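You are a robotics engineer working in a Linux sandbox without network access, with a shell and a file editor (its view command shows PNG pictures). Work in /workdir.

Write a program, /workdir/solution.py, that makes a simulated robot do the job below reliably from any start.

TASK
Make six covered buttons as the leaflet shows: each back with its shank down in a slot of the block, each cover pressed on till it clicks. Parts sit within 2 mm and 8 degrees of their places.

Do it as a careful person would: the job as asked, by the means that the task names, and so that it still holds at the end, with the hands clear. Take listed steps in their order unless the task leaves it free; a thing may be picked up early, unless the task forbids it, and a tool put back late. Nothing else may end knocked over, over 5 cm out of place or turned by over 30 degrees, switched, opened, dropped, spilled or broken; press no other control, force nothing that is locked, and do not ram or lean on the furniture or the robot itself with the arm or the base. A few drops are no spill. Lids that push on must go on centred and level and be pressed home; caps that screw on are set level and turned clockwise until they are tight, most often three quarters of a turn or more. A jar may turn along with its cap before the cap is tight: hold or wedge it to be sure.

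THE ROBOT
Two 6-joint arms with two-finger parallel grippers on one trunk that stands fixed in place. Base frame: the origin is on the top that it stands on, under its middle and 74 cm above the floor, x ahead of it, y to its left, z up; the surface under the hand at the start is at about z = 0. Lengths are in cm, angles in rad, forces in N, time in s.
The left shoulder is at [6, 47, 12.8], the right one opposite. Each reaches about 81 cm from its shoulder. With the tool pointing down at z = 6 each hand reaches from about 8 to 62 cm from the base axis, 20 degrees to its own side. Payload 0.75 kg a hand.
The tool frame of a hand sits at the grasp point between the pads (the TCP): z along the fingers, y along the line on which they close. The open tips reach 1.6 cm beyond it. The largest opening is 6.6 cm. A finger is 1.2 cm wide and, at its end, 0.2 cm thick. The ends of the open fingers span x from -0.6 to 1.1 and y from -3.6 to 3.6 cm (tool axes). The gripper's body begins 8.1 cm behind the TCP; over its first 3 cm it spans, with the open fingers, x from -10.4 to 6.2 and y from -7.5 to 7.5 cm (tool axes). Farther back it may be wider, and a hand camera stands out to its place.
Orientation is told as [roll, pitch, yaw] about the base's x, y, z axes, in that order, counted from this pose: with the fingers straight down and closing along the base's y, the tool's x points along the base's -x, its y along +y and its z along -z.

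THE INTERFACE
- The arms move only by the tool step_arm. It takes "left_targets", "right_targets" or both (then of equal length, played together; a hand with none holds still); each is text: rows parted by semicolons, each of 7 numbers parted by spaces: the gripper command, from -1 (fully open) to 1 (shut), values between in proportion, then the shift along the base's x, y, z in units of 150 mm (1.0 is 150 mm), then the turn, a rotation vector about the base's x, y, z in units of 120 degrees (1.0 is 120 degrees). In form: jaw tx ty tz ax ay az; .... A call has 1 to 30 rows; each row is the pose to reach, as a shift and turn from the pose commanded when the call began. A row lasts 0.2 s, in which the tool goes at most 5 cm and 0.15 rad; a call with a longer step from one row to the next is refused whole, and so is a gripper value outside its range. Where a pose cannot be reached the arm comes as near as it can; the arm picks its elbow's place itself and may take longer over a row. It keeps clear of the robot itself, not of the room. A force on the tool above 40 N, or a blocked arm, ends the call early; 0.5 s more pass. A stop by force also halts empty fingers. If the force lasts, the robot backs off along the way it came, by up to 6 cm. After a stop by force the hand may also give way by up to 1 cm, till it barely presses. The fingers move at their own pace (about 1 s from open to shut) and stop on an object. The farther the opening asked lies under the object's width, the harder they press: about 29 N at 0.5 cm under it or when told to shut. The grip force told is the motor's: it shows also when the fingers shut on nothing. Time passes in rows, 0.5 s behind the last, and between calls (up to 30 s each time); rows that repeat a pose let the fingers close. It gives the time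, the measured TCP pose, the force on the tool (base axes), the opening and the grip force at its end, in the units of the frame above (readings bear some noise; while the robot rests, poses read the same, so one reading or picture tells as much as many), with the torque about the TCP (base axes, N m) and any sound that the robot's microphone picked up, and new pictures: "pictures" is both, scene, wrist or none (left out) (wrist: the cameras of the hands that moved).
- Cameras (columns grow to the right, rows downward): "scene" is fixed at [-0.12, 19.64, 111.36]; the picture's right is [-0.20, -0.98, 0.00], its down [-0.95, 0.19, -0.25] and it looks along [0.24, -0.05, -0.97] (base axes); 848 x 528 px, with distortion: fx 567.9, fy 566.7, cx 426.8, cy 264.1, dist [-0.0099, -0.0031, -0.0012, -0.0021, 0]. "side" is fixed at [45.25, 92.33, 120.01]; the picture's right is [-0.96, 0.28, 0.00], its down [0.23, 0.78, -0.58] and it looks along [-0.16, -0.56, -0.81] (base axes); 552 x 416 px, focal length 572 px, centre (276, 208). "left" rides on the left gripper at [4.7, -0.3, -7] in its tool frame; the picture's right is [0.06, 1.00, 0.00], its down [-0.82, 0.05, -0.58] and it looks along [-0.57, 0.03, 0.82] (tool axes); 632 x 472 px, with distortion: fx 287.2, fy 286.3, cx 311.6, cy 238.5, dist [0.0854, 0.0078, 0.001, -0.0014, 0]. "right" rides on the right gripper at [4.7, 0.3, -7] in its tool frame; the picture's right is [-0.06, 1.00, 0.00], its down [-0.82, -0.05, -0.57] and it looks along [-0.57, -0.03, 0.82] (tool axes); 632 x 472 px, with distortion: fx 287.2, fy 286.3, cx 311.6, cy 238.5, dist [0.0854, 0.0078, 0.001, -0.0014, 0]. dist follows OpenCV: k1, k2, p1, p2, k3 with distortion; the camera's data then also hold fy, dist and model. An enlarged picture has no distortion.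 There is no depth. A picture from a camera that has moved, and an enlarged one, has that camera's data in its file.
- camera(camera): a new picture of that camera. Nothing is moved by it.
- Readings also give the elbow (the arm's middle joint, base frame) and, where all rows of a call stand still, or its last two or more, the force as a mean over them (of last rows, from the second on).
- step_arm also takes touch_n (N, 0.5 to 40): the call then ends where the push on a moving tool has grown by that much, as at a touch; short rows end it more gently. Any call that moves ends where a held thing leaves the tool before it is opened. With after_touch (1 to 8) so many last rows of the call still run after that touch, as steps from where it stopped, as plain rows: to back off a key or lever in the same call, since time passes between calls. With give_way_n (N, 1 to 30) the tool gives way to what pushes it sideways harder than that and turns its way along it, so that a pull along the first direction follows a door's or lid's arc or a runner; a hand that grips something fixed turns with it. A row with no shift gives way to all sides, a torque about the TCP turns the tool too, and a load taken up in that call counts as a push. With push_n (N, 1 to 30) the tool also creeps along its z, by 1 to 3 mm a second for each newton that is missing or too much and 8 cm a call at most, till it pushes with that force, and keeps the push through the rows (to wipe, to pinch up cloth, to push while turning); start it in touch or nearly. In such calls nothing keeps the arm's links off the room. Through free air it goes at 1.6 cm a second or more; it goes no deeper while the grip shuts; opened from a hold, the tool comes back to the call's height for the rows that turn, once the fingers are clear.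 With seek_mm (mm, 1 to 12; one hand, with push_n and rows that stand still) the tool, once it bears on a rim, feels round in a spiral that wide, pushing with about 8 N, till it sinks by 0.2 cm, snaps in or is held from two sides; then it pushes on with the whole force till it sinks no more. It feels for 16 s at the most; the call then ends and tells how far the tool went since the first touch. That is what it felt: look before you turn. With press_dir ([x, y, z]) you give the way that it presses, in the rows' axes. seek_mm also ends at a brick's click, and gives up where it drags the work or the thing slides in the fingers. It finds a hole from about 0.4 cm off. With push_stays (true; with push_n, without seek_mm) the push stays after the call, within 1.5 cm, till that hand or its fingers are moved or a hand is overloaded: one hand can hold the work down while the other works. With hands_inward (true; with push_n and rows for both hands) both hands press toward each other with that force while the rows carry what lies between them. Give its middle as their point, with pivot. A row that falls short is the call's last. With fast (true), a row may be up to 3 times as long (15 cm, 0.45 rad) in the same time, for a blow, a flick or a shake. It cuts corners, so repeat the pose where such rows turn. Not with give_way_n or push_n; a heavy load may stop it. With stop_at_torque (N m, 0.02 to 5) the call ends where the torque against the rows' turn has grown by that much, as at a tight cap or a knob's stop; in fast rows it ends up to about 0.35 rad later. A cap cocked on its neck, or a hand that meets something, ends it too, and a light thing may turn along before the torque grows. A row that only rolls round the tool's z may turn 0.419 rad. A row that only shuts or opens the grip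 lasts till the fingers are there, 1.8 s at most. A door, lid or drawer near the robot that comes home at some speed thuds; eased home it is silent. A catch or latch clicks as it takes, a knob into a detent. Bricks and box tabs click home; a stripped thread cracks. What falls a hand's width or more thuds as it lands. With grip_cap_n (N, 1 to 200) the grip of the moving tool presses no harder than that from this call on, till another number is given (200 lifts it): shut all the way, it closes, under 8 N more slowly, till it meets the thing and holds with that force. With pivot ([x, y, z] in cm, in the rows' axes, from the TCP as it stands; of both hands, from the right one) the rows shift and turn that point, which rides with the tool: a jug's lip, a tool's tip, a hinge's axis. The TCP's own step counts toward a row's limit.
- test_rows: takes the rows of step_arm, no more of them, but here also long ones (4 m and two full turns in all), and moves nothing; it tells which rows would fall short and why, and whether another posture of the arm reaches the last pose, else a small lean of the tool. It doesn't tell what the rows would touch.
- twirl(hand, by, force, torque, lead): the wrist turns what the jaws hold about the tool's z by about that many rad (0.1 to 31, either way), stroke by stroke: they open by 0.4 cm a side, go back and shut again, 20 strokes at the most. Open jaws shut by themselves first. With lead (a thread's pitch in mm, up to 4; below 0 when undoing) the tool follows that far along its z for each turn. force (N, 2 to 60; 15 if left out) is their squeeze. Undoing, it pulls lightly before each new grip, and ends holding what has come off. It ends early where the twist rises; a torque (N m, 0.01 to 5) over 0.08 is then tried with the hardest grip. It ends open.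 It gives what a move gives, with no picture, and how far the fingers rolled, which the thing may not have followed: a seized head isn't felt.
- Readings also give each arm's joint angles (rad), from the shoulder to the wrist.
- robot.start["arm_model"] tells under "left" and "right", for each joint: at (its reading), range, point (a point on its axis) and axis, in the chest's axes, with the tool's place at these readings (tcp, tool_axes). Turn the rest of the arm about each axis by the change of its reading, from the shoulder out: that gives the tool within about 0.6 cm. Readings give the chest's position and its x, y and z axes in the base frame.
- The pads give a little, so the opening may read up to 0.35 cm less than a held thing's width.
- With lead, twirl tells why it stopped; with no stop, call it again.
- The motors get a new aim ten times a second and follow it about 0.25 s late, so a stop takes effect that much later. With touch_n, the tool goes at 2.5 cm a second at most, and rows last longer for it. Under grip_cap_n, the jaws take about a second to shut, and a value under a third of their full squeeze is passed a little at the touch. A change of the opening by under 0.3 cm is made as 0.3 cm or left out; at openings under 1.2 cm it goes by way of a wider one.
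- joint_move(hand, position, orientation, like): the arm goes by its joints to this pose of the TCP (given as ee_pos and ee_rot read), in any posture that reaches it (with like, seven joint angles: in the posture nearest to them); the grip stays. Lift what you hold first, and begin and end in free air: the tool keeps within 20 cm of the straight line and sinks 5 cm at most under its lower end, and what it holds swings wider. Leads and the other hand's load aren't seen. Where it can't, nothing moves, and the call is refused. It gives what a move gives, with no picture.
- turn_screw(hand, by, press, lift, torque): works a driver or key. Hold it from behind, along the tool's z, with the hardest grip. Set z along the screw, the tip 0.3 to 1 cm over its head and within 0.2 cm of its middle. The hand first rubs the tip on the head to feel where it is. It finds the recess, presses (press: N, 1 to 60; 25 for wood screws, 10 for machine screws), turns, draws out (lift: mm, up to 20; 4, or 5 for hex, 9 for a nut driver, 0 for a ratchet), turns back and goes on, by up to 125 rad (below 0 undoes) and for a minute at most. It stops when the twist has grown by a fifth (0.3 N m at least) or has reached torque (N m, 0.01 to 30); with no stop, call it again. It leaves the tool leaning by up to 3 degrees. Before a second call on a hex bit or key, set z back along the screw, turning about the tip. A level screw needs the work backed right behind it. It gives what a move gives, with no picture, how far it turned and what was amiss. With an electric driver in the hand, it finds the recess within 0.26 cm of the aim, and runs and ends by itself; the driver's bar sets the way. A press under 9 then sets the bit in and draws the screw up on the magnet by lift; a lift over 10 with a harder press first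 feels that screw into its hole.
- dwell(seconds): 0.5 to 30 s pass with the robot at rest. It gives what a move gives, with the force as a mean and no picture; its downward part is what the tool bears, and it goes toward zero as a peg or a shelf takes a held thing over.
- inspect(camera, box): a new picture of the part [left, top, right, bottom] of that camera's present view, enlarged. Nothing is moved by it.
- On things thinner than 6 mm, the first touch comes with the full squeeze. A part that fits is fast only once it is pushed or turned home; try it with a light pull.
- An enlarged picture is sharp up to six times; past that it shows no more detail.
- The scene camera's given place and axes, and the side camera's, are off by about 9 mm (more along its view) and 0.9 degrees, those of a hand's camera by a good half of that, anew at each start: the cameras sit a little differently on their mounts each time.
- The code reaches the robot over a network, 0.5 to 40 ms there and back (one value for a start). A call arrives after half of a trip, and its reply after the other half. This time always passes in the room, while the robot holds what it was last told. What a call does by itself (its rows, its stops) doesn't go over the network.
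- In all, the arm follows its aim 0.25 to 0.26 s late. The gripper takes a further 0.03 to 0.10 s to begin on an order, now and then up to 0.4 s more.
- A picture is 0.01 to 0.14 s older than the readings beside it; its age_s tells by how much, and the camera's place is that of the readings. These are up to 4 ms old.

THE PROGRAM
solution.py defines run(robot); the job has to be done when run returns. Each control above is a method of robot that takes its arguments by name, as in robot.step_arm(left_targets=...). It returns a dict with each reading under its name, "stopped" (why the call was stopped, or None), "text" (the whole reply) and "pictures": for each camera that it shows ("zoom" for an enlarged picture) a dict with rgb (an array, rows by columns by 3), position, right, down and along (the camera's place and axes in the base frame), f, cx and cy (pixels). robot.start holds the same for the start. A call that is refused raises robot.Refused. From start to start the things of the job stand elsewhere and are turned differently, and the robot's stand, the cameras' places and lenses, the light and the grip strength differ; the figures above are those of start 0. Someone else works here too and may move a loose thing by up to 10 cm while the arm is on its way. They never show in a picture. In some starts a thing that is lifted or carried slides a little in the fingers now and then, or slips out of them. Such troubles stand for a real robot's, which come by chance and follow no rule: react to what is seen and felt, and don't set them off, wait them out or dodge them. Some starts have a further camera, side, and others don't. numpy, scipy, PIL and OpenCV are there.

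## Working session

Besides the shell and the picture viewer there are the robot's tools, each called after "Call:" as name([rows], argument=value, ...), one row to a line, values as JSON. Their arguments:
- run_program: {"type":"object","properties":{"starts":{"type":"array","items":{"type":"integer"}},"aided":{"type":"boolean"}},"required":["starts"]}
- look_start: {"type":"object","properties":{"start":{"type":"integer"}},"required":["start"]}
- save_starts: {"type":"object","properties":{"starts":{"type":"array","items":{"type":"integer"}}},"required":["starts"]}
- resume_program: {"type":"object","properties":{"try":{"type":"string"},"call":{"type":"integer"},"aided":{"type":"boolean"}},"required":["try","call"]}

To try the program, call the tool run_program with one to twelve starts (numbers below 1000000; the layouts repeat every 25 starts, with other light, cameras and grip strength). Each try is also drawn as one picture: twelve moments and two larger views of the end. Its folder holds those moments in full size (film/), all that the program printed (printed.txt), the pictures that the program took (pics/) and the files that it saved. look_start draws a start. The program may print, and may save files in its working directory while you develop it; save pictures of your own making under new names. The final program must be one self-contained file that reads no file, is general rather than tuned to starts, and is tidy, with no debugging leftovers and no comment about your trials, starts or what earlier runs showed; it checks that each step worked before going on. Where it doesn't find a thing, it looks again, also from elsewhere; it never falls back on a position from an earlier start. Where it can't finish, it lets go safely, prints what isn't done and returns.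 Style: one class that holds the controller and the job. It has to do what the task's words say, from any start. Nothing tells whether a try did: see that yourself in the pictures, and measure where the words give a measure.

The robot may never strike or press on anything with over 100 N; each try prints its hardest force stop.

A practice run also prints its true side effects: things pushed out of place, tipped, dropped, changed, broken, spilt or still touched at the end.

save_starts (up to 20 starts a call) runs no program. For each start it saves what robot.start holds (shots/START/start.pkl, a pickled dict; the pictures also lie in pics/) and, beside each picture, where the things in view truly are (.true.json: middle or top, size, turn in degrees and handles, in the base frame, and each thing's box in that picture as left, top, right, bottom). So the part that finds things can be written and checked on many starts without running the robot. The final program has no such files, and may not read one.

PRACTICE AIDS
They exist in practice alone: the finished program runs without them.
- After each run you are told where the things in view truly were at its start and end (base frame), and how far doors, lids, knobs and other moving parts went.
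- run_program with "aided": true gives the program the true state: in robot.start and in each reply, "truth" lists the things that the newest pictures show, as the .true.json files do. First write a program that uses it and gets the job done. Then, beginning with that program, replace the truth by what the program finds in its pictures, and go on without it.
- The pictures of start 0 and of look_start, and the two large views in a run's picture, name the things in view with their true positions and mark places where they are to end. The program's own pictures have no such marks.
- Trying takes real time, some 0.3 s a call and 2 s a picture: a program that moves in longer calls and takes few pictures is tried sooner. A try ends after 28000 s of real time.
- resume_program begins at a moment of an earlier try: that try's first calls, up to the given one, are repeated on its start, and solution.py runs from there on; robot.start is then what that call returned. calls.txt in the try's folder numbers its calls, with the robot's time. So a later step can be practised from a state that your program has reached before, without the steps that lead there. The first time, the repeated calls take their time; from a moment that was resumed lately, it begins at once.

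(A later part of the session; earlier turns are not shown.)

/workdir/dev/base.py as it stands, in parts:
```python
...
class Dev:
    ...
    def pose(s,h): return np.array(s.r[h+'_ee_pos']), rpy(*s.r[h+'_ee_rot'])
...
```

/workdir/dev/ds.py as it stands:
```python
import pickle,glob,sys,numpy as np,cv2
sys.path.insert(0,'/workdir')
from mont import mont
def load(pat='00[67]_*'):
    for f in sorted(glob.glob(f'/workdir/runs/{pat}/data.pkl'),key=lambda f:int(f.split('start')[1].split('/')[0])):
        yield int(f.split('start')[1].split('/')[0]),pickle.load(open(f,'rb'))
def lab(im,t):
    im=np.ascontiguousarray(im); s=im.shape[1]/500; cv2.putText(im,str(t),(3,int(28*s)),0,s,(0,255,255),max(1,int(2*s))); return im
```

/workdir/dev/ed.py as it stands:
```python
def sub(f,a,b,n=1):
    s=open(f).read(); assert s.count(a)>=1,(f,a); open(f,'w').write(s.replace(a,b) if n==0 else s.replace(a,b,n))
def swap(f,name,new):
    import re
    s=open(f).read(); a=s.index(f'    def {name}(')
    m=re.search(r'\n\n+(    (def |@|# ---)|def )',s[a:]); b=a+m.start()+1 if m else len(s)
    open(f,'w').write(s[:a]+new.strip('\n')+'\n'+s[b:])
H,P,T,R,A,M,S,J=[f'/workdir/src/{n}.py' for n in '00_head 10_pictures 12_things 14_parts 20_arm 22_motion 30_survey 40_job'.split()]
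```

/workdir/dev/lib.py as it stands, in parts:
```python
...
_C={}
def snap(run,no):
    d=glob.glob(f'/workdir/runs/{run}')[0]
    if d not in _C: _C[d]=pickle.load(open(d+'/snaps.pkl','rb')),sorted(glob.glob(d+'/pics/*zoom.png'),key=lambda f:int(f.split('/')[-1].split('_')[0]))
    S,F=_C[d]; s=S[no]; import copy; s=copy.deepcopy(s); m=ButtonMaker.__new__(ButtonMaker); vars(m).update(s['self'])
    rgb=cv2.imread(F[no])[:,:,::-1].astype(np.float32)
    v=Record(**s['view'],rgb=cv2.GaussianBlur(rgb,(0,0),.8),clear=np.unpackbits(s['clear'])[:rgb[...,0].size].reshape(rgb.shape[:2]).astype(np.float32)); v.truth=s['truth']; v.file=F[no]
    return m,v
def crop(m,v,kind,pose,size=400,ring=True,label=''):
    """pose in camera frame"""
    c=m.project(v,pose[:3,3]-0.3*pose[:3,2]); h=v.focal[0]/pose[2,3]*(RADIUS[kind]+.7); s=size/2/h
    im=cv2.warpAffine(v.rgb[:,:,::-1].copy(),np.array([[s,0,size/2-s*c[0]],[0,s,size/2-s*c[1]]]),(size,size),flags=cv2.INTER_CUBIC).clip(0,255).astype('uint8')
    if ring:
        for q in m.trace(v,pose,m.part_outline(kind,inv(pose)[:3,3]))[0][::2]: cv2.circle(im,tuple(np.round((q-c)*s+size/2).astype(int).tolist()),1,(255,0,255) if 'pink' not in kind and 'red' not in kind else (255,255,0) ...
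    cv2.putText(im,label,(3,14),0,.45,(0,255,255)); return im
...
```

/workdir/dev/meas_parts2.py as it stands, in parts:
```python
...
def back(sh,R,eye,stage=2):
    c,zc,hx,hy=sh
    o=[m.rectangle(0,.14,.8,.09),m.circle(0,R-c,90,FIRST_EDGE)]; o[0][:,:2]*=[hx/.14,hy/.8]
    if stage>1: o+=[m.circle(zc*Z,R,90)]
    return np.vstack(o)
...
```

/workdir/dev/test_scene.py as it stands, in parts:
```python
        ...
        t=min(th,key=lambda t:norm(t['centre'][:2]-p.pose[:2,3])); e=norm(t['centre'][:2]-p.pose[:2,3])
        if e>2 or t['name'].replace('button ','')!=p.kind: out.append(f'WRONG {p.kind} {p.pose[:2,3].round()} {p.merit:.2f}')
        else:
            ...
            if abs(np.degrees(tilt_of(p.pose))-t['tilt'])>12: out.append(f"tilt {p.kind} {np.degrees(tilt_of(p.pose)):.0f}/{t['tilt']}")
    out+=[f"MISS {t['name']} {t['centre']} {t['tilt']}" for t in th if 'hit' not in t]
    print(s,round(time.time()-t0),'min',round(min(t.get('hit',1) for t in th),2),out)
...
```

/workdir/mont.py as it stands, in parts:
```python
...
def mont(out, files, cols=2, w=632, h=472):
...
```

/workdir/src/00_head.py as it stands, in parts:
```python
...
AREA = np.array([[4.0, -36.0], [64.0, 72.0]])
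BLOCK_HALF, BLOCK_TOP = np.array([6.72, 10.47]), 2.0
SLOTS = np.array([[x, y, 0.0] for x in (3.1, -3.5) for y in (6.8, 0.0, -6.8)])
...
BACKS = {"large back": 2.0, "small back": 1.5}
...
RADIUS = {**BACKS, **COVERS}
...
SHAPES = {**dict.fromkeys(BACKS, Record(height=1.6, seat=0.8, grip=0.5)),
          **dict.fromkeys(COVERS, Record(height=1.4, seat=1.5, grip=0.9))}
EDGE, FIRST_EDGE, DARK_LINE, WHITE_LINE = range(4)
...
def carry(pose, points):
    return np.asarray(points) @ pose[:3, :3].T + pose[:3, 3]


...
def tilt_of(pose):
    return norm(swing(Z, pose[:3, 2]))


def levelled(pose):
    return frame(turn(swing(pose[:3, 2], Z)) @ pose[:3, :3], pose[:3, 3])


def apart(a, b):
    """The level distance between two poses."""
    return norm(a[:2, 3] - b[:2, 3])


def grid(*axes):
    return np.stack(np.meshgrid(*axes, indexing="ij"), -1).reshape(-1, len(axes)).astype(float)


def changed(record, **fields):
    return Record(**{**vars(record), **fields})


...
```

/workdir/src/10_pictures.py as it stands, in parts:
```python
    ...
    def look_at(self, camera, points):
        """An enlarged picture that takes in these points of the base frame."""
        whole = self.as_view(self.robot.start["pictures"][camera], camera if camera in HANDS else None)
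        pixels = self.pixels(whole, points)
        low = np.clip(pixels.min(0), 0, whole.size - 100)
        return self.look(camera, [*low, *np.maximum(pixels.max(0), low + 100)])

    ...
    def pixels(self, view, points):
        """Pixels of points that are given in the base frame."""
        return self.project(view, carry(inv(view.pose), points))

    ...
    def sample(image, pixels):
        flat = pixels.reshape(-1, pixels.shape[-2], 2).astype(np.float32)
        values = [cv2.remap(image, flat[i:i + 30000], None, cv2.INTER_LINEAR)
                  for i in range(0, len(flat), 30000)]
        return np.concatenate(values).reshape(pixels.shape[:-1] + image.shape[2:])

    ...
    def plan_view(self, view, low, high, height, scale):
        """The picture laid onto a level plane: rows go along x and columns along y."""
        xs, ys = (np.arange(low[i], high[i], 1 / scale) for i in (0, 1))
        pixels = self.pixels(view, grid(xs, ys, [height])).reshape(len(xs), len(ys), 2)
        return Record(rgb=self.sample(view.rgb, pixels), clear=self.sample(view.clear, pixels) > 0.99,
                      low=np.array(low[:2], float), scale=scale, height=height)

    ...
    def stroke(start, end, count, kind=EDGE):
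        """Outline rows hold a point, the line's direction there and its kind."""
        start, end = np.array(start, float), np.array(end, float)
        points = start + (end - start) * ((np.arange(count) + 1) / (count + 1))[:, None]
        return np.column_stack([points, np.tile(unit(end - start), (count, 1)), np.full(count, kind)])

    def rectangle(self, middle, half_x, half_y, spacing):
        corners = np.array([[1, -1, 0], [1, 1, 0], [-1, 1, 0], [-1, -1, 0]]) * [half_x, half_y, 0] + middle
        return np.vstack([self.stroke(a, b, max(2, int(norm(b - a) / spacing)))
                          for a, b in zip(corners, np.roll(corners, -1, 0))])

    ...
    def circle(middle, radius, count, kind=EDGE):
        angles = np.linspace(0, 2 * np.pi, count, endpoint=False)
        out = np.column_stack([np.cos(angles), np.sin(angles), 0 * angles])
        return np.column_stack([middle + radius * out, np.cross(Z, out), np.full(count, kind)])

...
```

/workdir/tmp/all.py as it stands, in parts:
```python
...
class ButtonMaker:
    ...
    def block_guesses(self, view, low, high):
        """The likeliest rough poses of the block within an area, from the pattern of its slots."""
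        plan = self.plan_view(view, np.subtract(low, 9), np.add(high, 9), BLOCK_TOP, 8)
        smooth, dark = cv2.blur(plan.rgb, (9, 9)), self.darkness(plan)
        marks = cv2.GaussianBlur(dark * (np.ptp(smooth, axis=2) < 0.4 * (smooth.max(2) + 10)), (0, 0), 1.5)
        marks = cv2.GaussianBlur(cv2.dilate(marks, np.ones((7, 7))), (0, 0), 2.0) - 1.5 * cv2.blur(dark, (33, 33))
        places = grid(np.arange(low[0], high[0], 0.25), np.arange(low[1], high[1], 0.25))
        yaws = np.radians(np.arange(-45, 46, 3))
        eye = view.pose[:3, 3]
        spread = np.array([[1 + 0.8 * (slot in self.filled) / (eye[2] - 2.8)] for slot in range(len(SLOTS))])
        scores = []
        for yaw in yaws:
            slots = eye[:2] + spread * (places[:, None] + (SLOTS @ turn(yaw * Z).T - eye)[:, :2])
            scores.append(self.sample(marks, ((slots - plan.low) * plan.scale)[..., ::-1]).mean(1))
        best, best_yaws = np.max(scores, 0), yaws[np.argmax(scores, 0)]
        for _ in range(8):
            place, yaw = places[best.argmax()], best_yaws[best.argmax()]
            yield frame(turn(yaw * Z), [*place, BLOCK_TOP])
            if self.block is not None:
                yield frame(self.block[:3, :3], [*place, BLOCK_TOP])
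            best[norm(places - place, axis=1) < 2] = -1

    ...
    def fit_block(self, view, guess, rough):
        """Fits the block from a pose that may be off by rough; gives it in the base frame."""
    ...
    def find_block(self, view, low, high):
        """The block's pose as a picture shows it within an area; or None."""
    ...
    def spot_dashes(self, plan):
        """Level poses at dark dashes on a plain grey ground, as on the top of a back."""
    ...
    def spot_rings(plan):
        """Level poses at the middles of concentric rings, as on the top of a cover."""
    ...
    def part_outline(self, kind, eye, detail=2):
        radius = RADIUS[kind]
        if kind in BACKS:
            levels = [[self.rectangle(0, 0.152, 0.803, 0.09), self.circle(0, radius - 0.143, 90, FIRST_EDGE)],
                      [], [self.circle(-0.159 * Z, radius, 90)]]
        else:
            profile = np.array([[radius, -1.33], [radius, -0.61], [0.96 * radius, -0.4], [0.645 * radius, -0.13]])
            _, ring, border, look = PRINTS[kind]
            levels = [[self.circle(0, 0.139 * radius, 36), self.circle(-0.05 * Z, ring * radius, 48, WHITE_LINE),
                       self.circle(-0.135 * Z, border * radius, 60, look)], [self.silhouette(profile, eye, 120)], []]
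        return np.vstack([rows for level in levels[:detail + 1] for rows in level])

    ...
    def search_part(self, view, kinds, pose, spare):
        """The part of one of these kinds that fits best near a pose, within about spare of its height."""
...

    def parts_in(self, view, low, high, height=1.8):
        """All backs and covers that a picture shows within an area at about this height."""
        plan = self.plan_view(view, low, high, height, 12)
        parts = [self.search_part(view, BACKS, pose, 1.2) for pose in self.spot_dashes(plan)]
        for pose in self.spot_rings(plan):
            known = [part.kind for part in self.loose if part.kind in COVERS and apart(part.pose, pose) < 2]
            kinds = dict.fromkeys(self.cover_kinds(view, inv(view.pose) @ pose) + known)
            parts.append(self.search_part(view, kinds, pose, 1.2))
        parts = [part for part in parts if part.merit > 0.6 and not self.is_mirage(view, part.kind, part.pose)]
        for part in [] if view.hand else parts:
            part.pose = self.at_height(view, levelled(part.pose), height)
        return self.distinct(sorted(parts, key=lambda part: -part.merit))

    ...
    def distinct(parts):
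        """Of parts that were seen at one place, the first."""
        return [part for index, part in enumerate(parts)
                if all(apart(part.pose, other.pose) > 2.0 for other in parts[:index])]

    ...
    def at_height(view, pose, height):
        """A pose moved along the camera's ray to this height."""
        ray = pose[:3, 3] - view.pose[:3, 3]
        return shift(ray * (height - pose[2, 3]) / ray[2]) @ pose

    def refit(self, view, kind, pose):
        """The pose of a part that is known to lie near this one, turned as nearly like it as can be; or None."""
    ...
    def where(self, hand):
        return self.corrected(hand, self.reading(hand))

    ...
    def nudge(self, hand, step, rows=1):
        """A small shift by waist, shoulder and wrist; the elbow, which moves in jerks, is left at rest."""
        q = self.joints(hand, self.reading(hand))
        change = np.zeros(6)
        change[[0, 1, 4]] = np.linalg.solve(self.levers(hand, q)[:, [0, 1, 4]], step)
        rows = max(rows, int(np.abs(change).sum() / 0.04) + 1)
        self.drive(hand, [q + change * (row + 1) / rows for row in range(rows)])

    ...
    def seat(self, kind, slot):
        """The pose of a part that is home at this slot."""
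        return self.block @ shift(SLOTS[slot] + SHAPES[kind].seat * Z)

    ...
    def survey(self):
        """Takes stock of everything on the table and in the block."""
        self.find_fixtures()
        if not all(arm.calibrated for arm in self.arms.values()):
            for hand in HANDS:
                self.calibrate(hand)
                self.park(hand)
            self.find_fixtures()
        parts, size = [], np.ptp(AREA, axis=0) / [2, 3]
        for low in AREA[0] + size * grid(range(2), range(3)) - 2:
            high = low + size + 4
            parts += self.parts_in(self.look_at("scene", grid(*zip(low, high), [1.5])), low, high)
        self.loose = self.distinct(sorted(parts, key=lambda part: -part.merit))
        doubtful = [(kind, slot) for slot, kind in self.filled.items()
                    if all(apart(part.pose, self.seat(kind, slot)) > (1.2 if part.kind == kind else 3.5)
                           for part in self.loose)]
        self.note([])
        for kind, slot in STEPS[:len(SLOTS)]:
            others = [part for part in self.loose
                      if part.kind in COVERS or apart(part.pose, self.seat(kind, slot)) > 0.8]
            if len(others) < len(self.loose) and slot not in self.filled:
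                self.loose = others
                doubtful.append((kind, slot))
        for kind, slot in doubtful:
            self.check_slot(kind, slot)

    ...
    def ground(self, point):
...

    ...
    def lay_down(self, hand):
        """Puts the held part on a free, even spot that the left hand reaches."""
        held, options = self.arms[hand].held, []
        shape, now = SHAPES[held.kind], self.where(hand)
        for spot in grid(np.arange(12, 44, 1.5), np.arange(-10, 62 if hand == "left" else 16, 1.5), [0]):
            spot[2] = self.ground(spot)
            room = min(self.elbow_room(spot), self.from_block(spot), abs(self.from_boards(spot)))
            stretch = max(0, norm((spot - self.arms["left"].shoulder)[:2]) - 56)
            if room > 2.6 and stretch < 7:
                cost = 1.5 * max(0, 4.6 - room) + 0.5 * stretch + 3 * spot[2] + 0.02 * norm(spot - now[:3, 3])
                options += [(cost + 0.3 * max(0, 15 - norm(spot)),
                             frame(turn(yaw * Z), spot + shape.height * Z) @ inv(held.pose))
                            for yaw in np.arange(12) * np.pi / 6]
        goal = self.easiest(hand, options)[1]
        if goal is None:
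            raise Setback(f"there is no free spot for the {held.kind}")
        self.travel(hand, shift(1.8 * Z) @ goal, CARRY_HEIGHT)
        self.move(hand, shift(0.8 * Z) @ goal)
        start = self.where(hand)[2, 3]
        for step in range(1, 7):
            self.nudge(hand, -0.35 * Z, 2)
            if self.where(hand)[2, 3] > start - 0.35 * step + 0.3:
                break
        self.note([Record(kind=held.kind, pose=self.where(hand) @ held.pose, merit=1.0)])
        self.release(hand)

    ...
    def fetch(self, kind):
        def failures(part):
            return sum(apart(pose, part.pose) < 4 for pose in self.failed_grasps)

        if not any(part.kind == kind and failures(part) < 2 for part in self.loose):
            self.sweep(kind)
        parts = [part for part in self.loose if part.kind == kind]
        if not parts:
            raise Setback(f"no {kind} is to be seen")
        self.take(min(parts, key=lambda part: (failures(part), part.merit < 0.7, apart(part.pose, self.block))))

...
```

View /workdir/tmp/m.png

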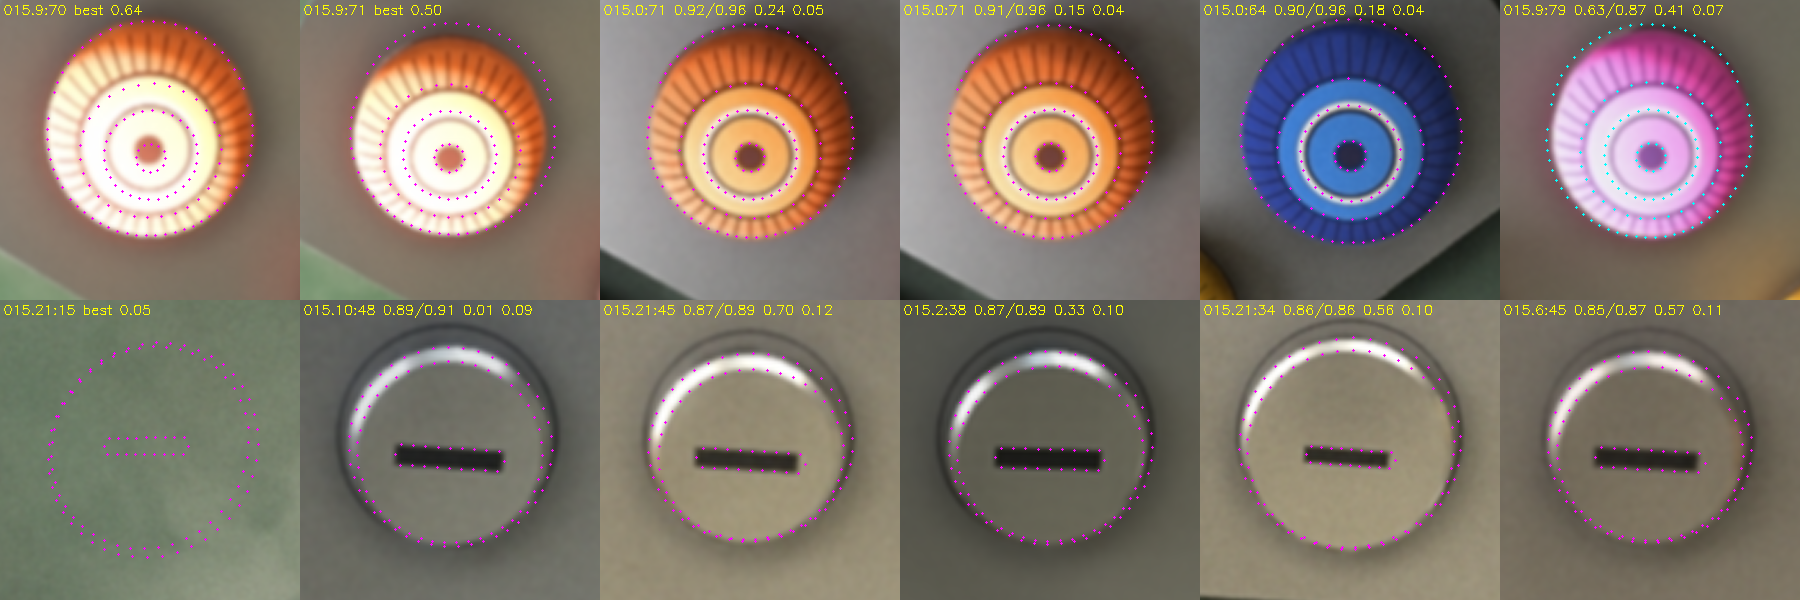

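```bash
cd /workdir/dev && python3 - <<'E'
from ed import *
sub(R,'''            levels = [[self.rectangle(0, 0.152, 0.803, 0.09), self.circle(0, radius - 0.143, 90, FIRST_EDGE)],
''','''            ends = [self.stroke([0.07, y, 0], [-0.07, y, 0], 12) for y in (-0.803, 0.803)]
            levels = [[self.rectangle(0, 0.152, 0.803, 0.09), *ends, self.circle(0, radius - 0.143, 90, FIRST_EDGE)],
''')
E
cat > evalscene.py <<'E'
from lib import *
import lib,time,re
for d in sorted(glob.glob(f'/workdir/runs/{sys.argv[1]}')):
    run=d.split('/')[-1]; lib._C.clear(); snap(run,0); S=list(lib._C.values())[0][0]
    sc=[i for i,s in enumerate(S) if s['view']['hand'] is None]
    ends=[i for i in sc if i+1 not in sc and all(i-k in sc for k in range(8))]
    for e in ends:
        t0=time.time(); parts=[]; size=np.ptp(AREA,axis=0)/[2,3]; th={}
        for no,low in zip(range(e-5,e+1),AREA[0]+size*grid(range(2),range(3))-2):
            m,v=snap(run,no); parts+=m.parts_in(v,low,low+size+4)
            th.update({(t['name'],tuple(t['centre'])):dict(t) for t in v.truth if t['name'].endswith(('n back','n cover'))})
        th=list(th.values()); th=[t for t in th if not any(u['centre'][2]>t['centre'][2] and norm(np.subtract(u['centre'],t['centre'])[:2])<1 for u in th)]
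        parts=m.distinct(sorted(parts,key=lambda p:-p.merit)); out=[]; es=[0]
        for p in parts:
            t=min(th,key=lambda t:norm(t['centre'][:2]-p.pose[:2,3])); er=norm(t['centre'][:2]-p.pose[:2,3])
            if er>2 or t['name'].replace('button ','')!=p.kind: out.append(f'WRONG {p.kind} {p.pose[:2,3].round()} {p.merit:.2f}')
            else: t['hit']=p.merit
            es+=[apart(p.pose,m.seat(k,s)) for s,k in m.filled.items() if apart(p.pose,m.seat(k,s))<3]
        out+=[f"MISS {t['name']} {t['centre']} {t['tilt']}" for t in th if 'hit' not in t]
        m,v=snap(run,e-7); old=m.block; b=m.find_block(v,[15,-10],[48,38])
        print(run[9:],e,f'{time.time()-t0:.0f}s min',round(min(t.get('hit',1) for t in th),2),f'seat {max(es):.2f}','block',None if b is None else f'{m.fit_block(v,b,.3).share:.2f} {apart(old,m.at_height(v,b,2)):.2f}',*out)
E
python3 evalfit.py b > ../tmp/c.txt & python3 evalscene.py '015_*'; wait; cat ../tmp/c.txt; python3 - <<'E'
from lib import *
for no in (74,75,76):
    m,v=snap('015_start5',no); p=m.refit(v,'pink cover',m.where('left')@m.arms['left'].held.pose); q=inv(m.where('left'))@p; print(q[:3,3],np.degrees(tilt_of(p)))
E
```

```text
0 13 10s min 0.85 seat 0.00 block 0.84 0.00
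0 95 8s min 0.81 seat 0.70 block None
1 13 10s min 0.75 seat 0.00 block 0.93 0.01 WRONG small back [25. 48.] 0.62
1 73 11s min 0.84 seat 0.62 block None WRONG small back [25. 47.] 0.64
1 104 9s min 0.88 seat 0.52 block None WRONG small back [ 32. -37.] 0.70 WRONG small back [24. 47.] 0.66 WRONG small back [26. 32.] 0.63
10 13 8s min 0.82 seat 0.00 block 0.96 0.01
10 23 6s min 0.82 seat 0.00 block 0.96 0.01
10 76 7s min 0.8 seat 0.40 block 0.86 0.11
10 114 7s min 0.93 seat 0.59 block None
19 13 8s min 0.86 seat 0.00 block 0.95 0.00
19 32 6s min 0.85 seat 0.47 block 0.90 0.07
19 102 4s min 0.91 seat 0.80 block None
2 13 10s min 0.68 seat 0.00 block 0.93 0.00 WRONG small back [19. 63.] 0.63
2 95 8s min 0.96 seat 0.92 block None
20 13 5s min 0.83 seat 0.00 block 0.93 0.01 WRONG small back [34. 73.] 0.70
20 68 5s min 0.82 seat 0.64 block 0.80 0.04 WRONG small back [34. 73.] 0.71
20 102 4s min 0.87 seat 0.64 block None WRONG small back [34. 73.] 0.63
21 13 7s min 0.87 seat 0.00 block 0.94 0.01 WRONG small back [ 7. 71.] 0.64
21 23 6s min 0.87 seat 0.00 block 0.94 0.01
21 109 6s min 0.94 seat 0.70 block None WRONG small back [37. 44.] 0.66
24 13 6s min 0.8 seat 0.00 block 0.90 0.01 WRONG small back [ 35. -34.] 0.75
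24 22 10s min 0.8 seat 0.00 block 0.90 0.01 WRONG small back [ 35. -34.] 0.74
24 103 6s min 0.82 seat 0.33 block None WRONG small back [ 35. -34.] 0.74
5 13 8s min 0.86 seat 0.00 block 0.93 0.01
5 84 10s min 0.86 seat 0.63 block None
5 106 8s min 0.94 seat 0.58 block None
6 13 8s min 0.86 seat 0.00 block 0.83 0.00
6 96 5s min 0.89 seat 0.73 block None WRONG small back [10. 64.] 0.61
7 13 10s min 0.85 seat 0.00 block 0.97 0.00
7 37 13s min 0.86 seat 0.51 block 0.91 0.14
7 104 12s min 0.93 seat 0.72 block None
7 113 13s min 0.94 seat 0.72 block None WRONG small back [ 5. -2.] 0.60
7 127 11s min 0.94 seat 0.79 block None WRONG small back [ 5. -2.] 0.62
9 13 9s min 0.75 seat 0.00 block 0.63 0.01
9 95 6s min 0.75 seat 0.30 block None
large back conv 1.0 best [0.07 0.94 1.01] wrong [0.05 0.05 0.05] seat [-0.07 -0.    0.06] heldy [-0.    0.02  0.03]
small back conv 0.99 best [0.77 0.92 1.  ] wrong [0.39 0.49 0.77] seat [-0.09 -0.01  0.65] heldy [-0.01  0.02  0.05]
2
[-0.066  0.004  0.434] 0.8859401303584792
[-0.059  0.005  0.423] 0.2997666083846468
[-0.191 -0.01   0.428] 11.569811464176825
```

```bash
cd /workdir/dev && cat > tex.py <<'E'
from lib import *
import lib
def feat(m,v,kind,pose):
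    r=RADIUS[kind]; pts=grid(np.arange(-2,2,.1),np.arange(-2,2,.1),[0]); pts=pts[(norm(pts,axis=1)<r-.35)&((abs(pts[:,0])>.4)|(abs(pts[:,1])>1.05))]
    c=[m.sample(v.rgb,m.pixels(v,carry(pose,pts+d))) for d in(.07*X,-.07*X,.07*Y,-.07*Y)]
    g=np.ptp(c,axis=0).max(1)/(np.mean(c,(0,2))+30); col=np.median(c[0],0)
    return np.percentile(g,[50,75]).round(3).tolist()+[round(float(np.ptp(col)/col.max()),2)]
Tt=[];ims=[]
for d in sorted(glob.glob('/workdir/runs/015*')):
    run=d.split('/')[-1]; lib._C.clear(); snap(run,0); S=list(lib._C.values())[0][0]
    sc=[i for i,s in enumerate(S) if s['view']['hand'] is None]
    for e in (13,sc[-1]):
        size=np.ptp(AREA,axis=0)/[2,3]
        for no,low in zip(range(e-5,e+1),AREA[0]+size*grid(range(2),range(3))-2):
            m,v=snap(run,no); th=[t for t in v.truth if t['name'].endswith('n back')]
            for s in m.spot_dashes(m.plan_view(v,low,low+size+4,1.8,12)):
                p=m.search_part(v,BACKS,s,1.2)
                if p.merit<.6: continue
                f=feat(m,v,p.kind,p.pose)+[round(p.merit,2),round(np.degrees(tilt_of(p.pose)))]
                if any(norm(t['centre'][:2]-s[:2,3])<2 for t in th):
                    Tt.append(f)
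                    if f[1]>.1 or f[2]>.33 or f[3]<.78: ims.append(crop(m,v,p.kind,inv(v.pose)@p.pose,200,False,'T'+' '.join(map(str,f[1:4]))))
                else: ims.append(crop(m,v,p.kind,inv(v.pose)@p.pose,200,False,' '.join(map(str,f[1:4]))))
print(np.percentile(Tt,[0,50,95,100],axis=0)); mont('../tmp/m.png',ims[:27],9,200,200)
E
python3 tex.py
```

```text
[[ 0.003  0.004  0.02   0.61   0.   ]
 [ 0.006  0.009  0.16   0.87   3.   ]
 [ 0.024  0.038  0.372  0.9   41.75 ]
 [ 0.106  0.192  0.53   0.95  66.   ]]
```

View /workdir/tmp/m.png

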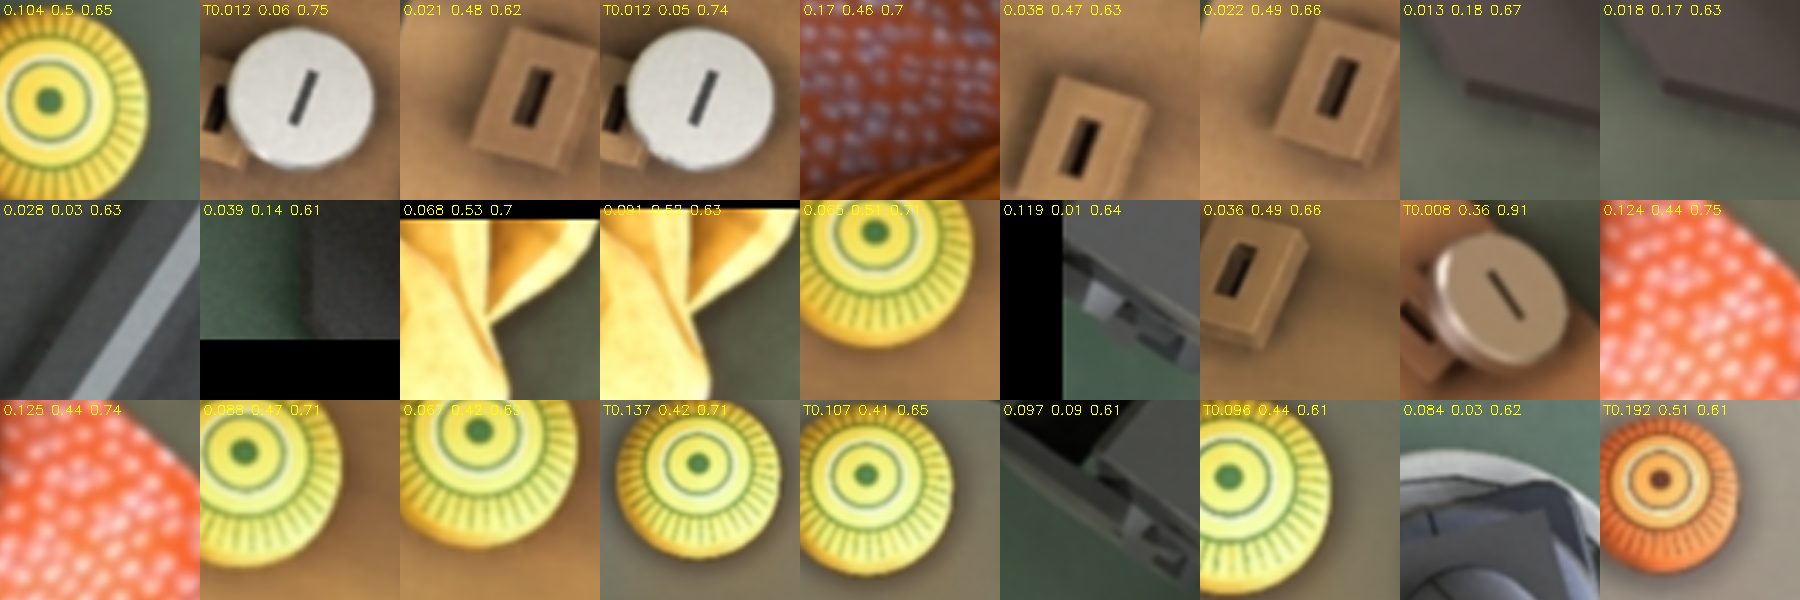

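```bash
cd /workdir/dev && python3 - <<'E'
from ed import *
sub(R,'''for pose in self.spot_dashes(plan)]
        for pose in self.spot_rings(plan):
''','''for pose in self.spot_dashes(plan)]
        parts = [changed(part, merit=part.merit - 1.5 * self.roughness(view, part)) for part in parts if part.kind]
        for pose in self.spot_rings(plan):
''')
sub(R,"if part.merit > 0.6 and not","if part.merit > 0.64 and not")
sub(R,'''        for part in [] if view.hand else parts:
            part.pose = self.at_height(view, levelled(part.pose), height)
''','')
sub(R,'''    def parts_in(''','''    def roughness(self, view, back):
        """How uneven the colour is between the dash and the rim of a back."""
        points = grid(*[np.arange(-2, 2, 0.1)] * 2, [0])
        plain = (norm(points, axis=1) < RADIUS[back.kind] - 0.35) & (np.abs(points[:, :2]) > [0.4, 1.05]).any(1)
        around = points[plain] + 0.07 * np.array([[X], [-X], [Y], [-Y]])
        colours = self.sample(view.rgb, self.pixels(view, carry(back.pose, around)))
        return np.percentile(np.ptp(colours, axis=0).max(1) / (colours.mean((0, 2)) + 30), 75)

    def parts_in(''')
sub(S,'''            parts += self.parts_in(self.look_at("scene", grid(*zip(low, high), [1.5])), low, high)
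''','''            view = self.look_at("scene", grid(*zip(low, high), [1.5]))
            for part in self.parts_in(view, low, high):
                top = self.ground(self.at_height(view, part.pose, 2)[:3, 3]) + 1.5
                parts.append(changed(part, pose=self.at_height(view, levelled(part.pose), top)))
''')
sub(T,'''        marks = cv2.GaussianBlur(cv2.dilate(marks, np.ones((7, 7))), (0, 0), 2.0) - 1.5 * cv2.blur(dark, (33, 33))
''','''        marks = cv2.dilate(marks, np.ones((7, 7))) - 1.5 * cv2.blur(dark, (33, 33))
        for cover in self.spot_rings(plan) if self.filled else []:
            cv2.circle(marks, np.int32((cover[1::-1, 3] - plan.low[::-1]) * plan.scale).tolist(), 4, 0.4, -1)
        marks = cv2.GaussianBlur(marks, (0, 0), 2.0)
''')
sub(T,'''        spread = np.array([[1 + 0.8 * (slot in self.filled) / (eye[2] - 2.8)] for slot in range(len(SLOTS))])
''','''        tops = np.array([[SHAPES[self.filled[slot]].seat if slot in self.filled else 0] for slot in range(len(SLOTS))])
        spread = 1 + tops / (eye[2] - BLOCK_TOP - tops)
''')
sub(T,'''slots."""
        plan = self.plan_view(view, np.subtract''','''slots."""
        if self.block is not None:
            yield self.block
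        plan = self.plan_view(view, np.subtract''')
sub(J,"if not any(part.kind == kind and failures(part) < 2 for part in self.loose):","if not any(part.kind == kind and failures(part) < (3 if part.merit > 0.78 else 1) for part in self.loose):")
sub(J,"part.merit < 0.7, apart","part.merit < 0.72, apart")
sub(J,'''            if self.where(hand)[2, 3] > start - 0.35 * step + 0.3:
                break
''','''            lag = self.where(hand)[2, 3] - start + 0.35 * step
            if lag > 0.3:
                self.nudge(hand, (lag - 0.1) * Z)
                break
''')
sub(H,"seat=1.5, grip=0.9","seat=1.5, grip=0.85")
sub('evalscene.py',"parts+=m.parts_in(v,low,low+size+4)","parts+=[changed(p,pose=m.at_height(v,p.pose,m.ground(m.at_height(v,p.pose,2)[:3,3])+1.5)) for p in m.parts_in(v,low,low+size+4)]")
E
python3 evalscene.py '015_start?' > ../tmp/c.txt & python3 evalscene.py '015_start??'; wait; cat ../tmp/c.txt
```

```text
10 13 9s min 0.8 seat 0.00 block 0.96 0.01
10 23 10s min 0.8 seat 0.00 block 0.96 0.01
10 76 10s min 0.79 seat 0.20 block 0.86 0.11
10 114 8s min 0.93 seat 0.18 block 0.93 0.12
19 13 9s min 0.85 seat 0.00 block 0.95 0.00
19 32 8s min 0.84 seat 0.37 block 0.90 0.07
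19 102 6s min 0.91 seat 0.09 block 0.88 0.08
20 13 9s min 0.82 seat 0.00 block 0.93 0.01
20 68 9s min 0.81 seat 0.26 block 0.80 0.04
20 102 4s min 0.87 seat 0.08 block 0.90 0.07
21 13 11s min 0.86 seat 0.00 block 0.94 0.01
21 23 10s min 0.86 seat 0.00 block 0.94 0.01
21 109 8s min 0.94 seat 0.31 block 0.88 0.24
24 13 9s min 0.79 seat 0.00 block 0.90 0.01
24 22 11s min 0.79 seat 0.00 block 0.90 0.01
24 103 5s min 0.82 seat 0.23 block 0.89 0.21
0 13 9s min 0.83 seat 0.00 block 0.84 0.00
0 95 8s min 0.81 seat 0.18 block 0.89 0.06
1 13 12s min 0.73 seat 0.00 block 0.93 0.01
1 73 10s min 0.82 seat 0.19 block 0.85 0.12
1 104 8s min 0.88 seat 0.11 block 0.87 0.01
2 13 17s min 0.68 seat 0.00 block 0.93 0.00
2 95 10s min 0.96 seat 0.15 block 0.86 0.10
5 13 6s min 0.85 seat 0.00 block 0.93 0.01
5 84 6s min 0.85 seat 0.28 block 0.87 0.06
5 106 6s min 0.94 seat 0.19 block 0.91 0.12
6 13 11s min 0.85 seat 0.00 block 0.83 0.00
6 96 7s min 0.89 seat 0.07 block 0.89 0.04
7 13 17s min 0.83 seat 0.00 block 0.97 0.00
7 37 15s min 0.84 seat 0.40 block 0.91 0.14
7 104 8s min 0.93 seat 0.18 block 0.86 0.05
7 113 10s min 0.94 seat 0.18 block 0.86 0.05
7 127 10s min 0.94 seat 0.18 block 0.91 0.06
9 13 12s min 0.74 seat 0.00 block 0.63 0.01
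9 95 6s min 0.75 seat 0.21 block 0.83 0.14
```

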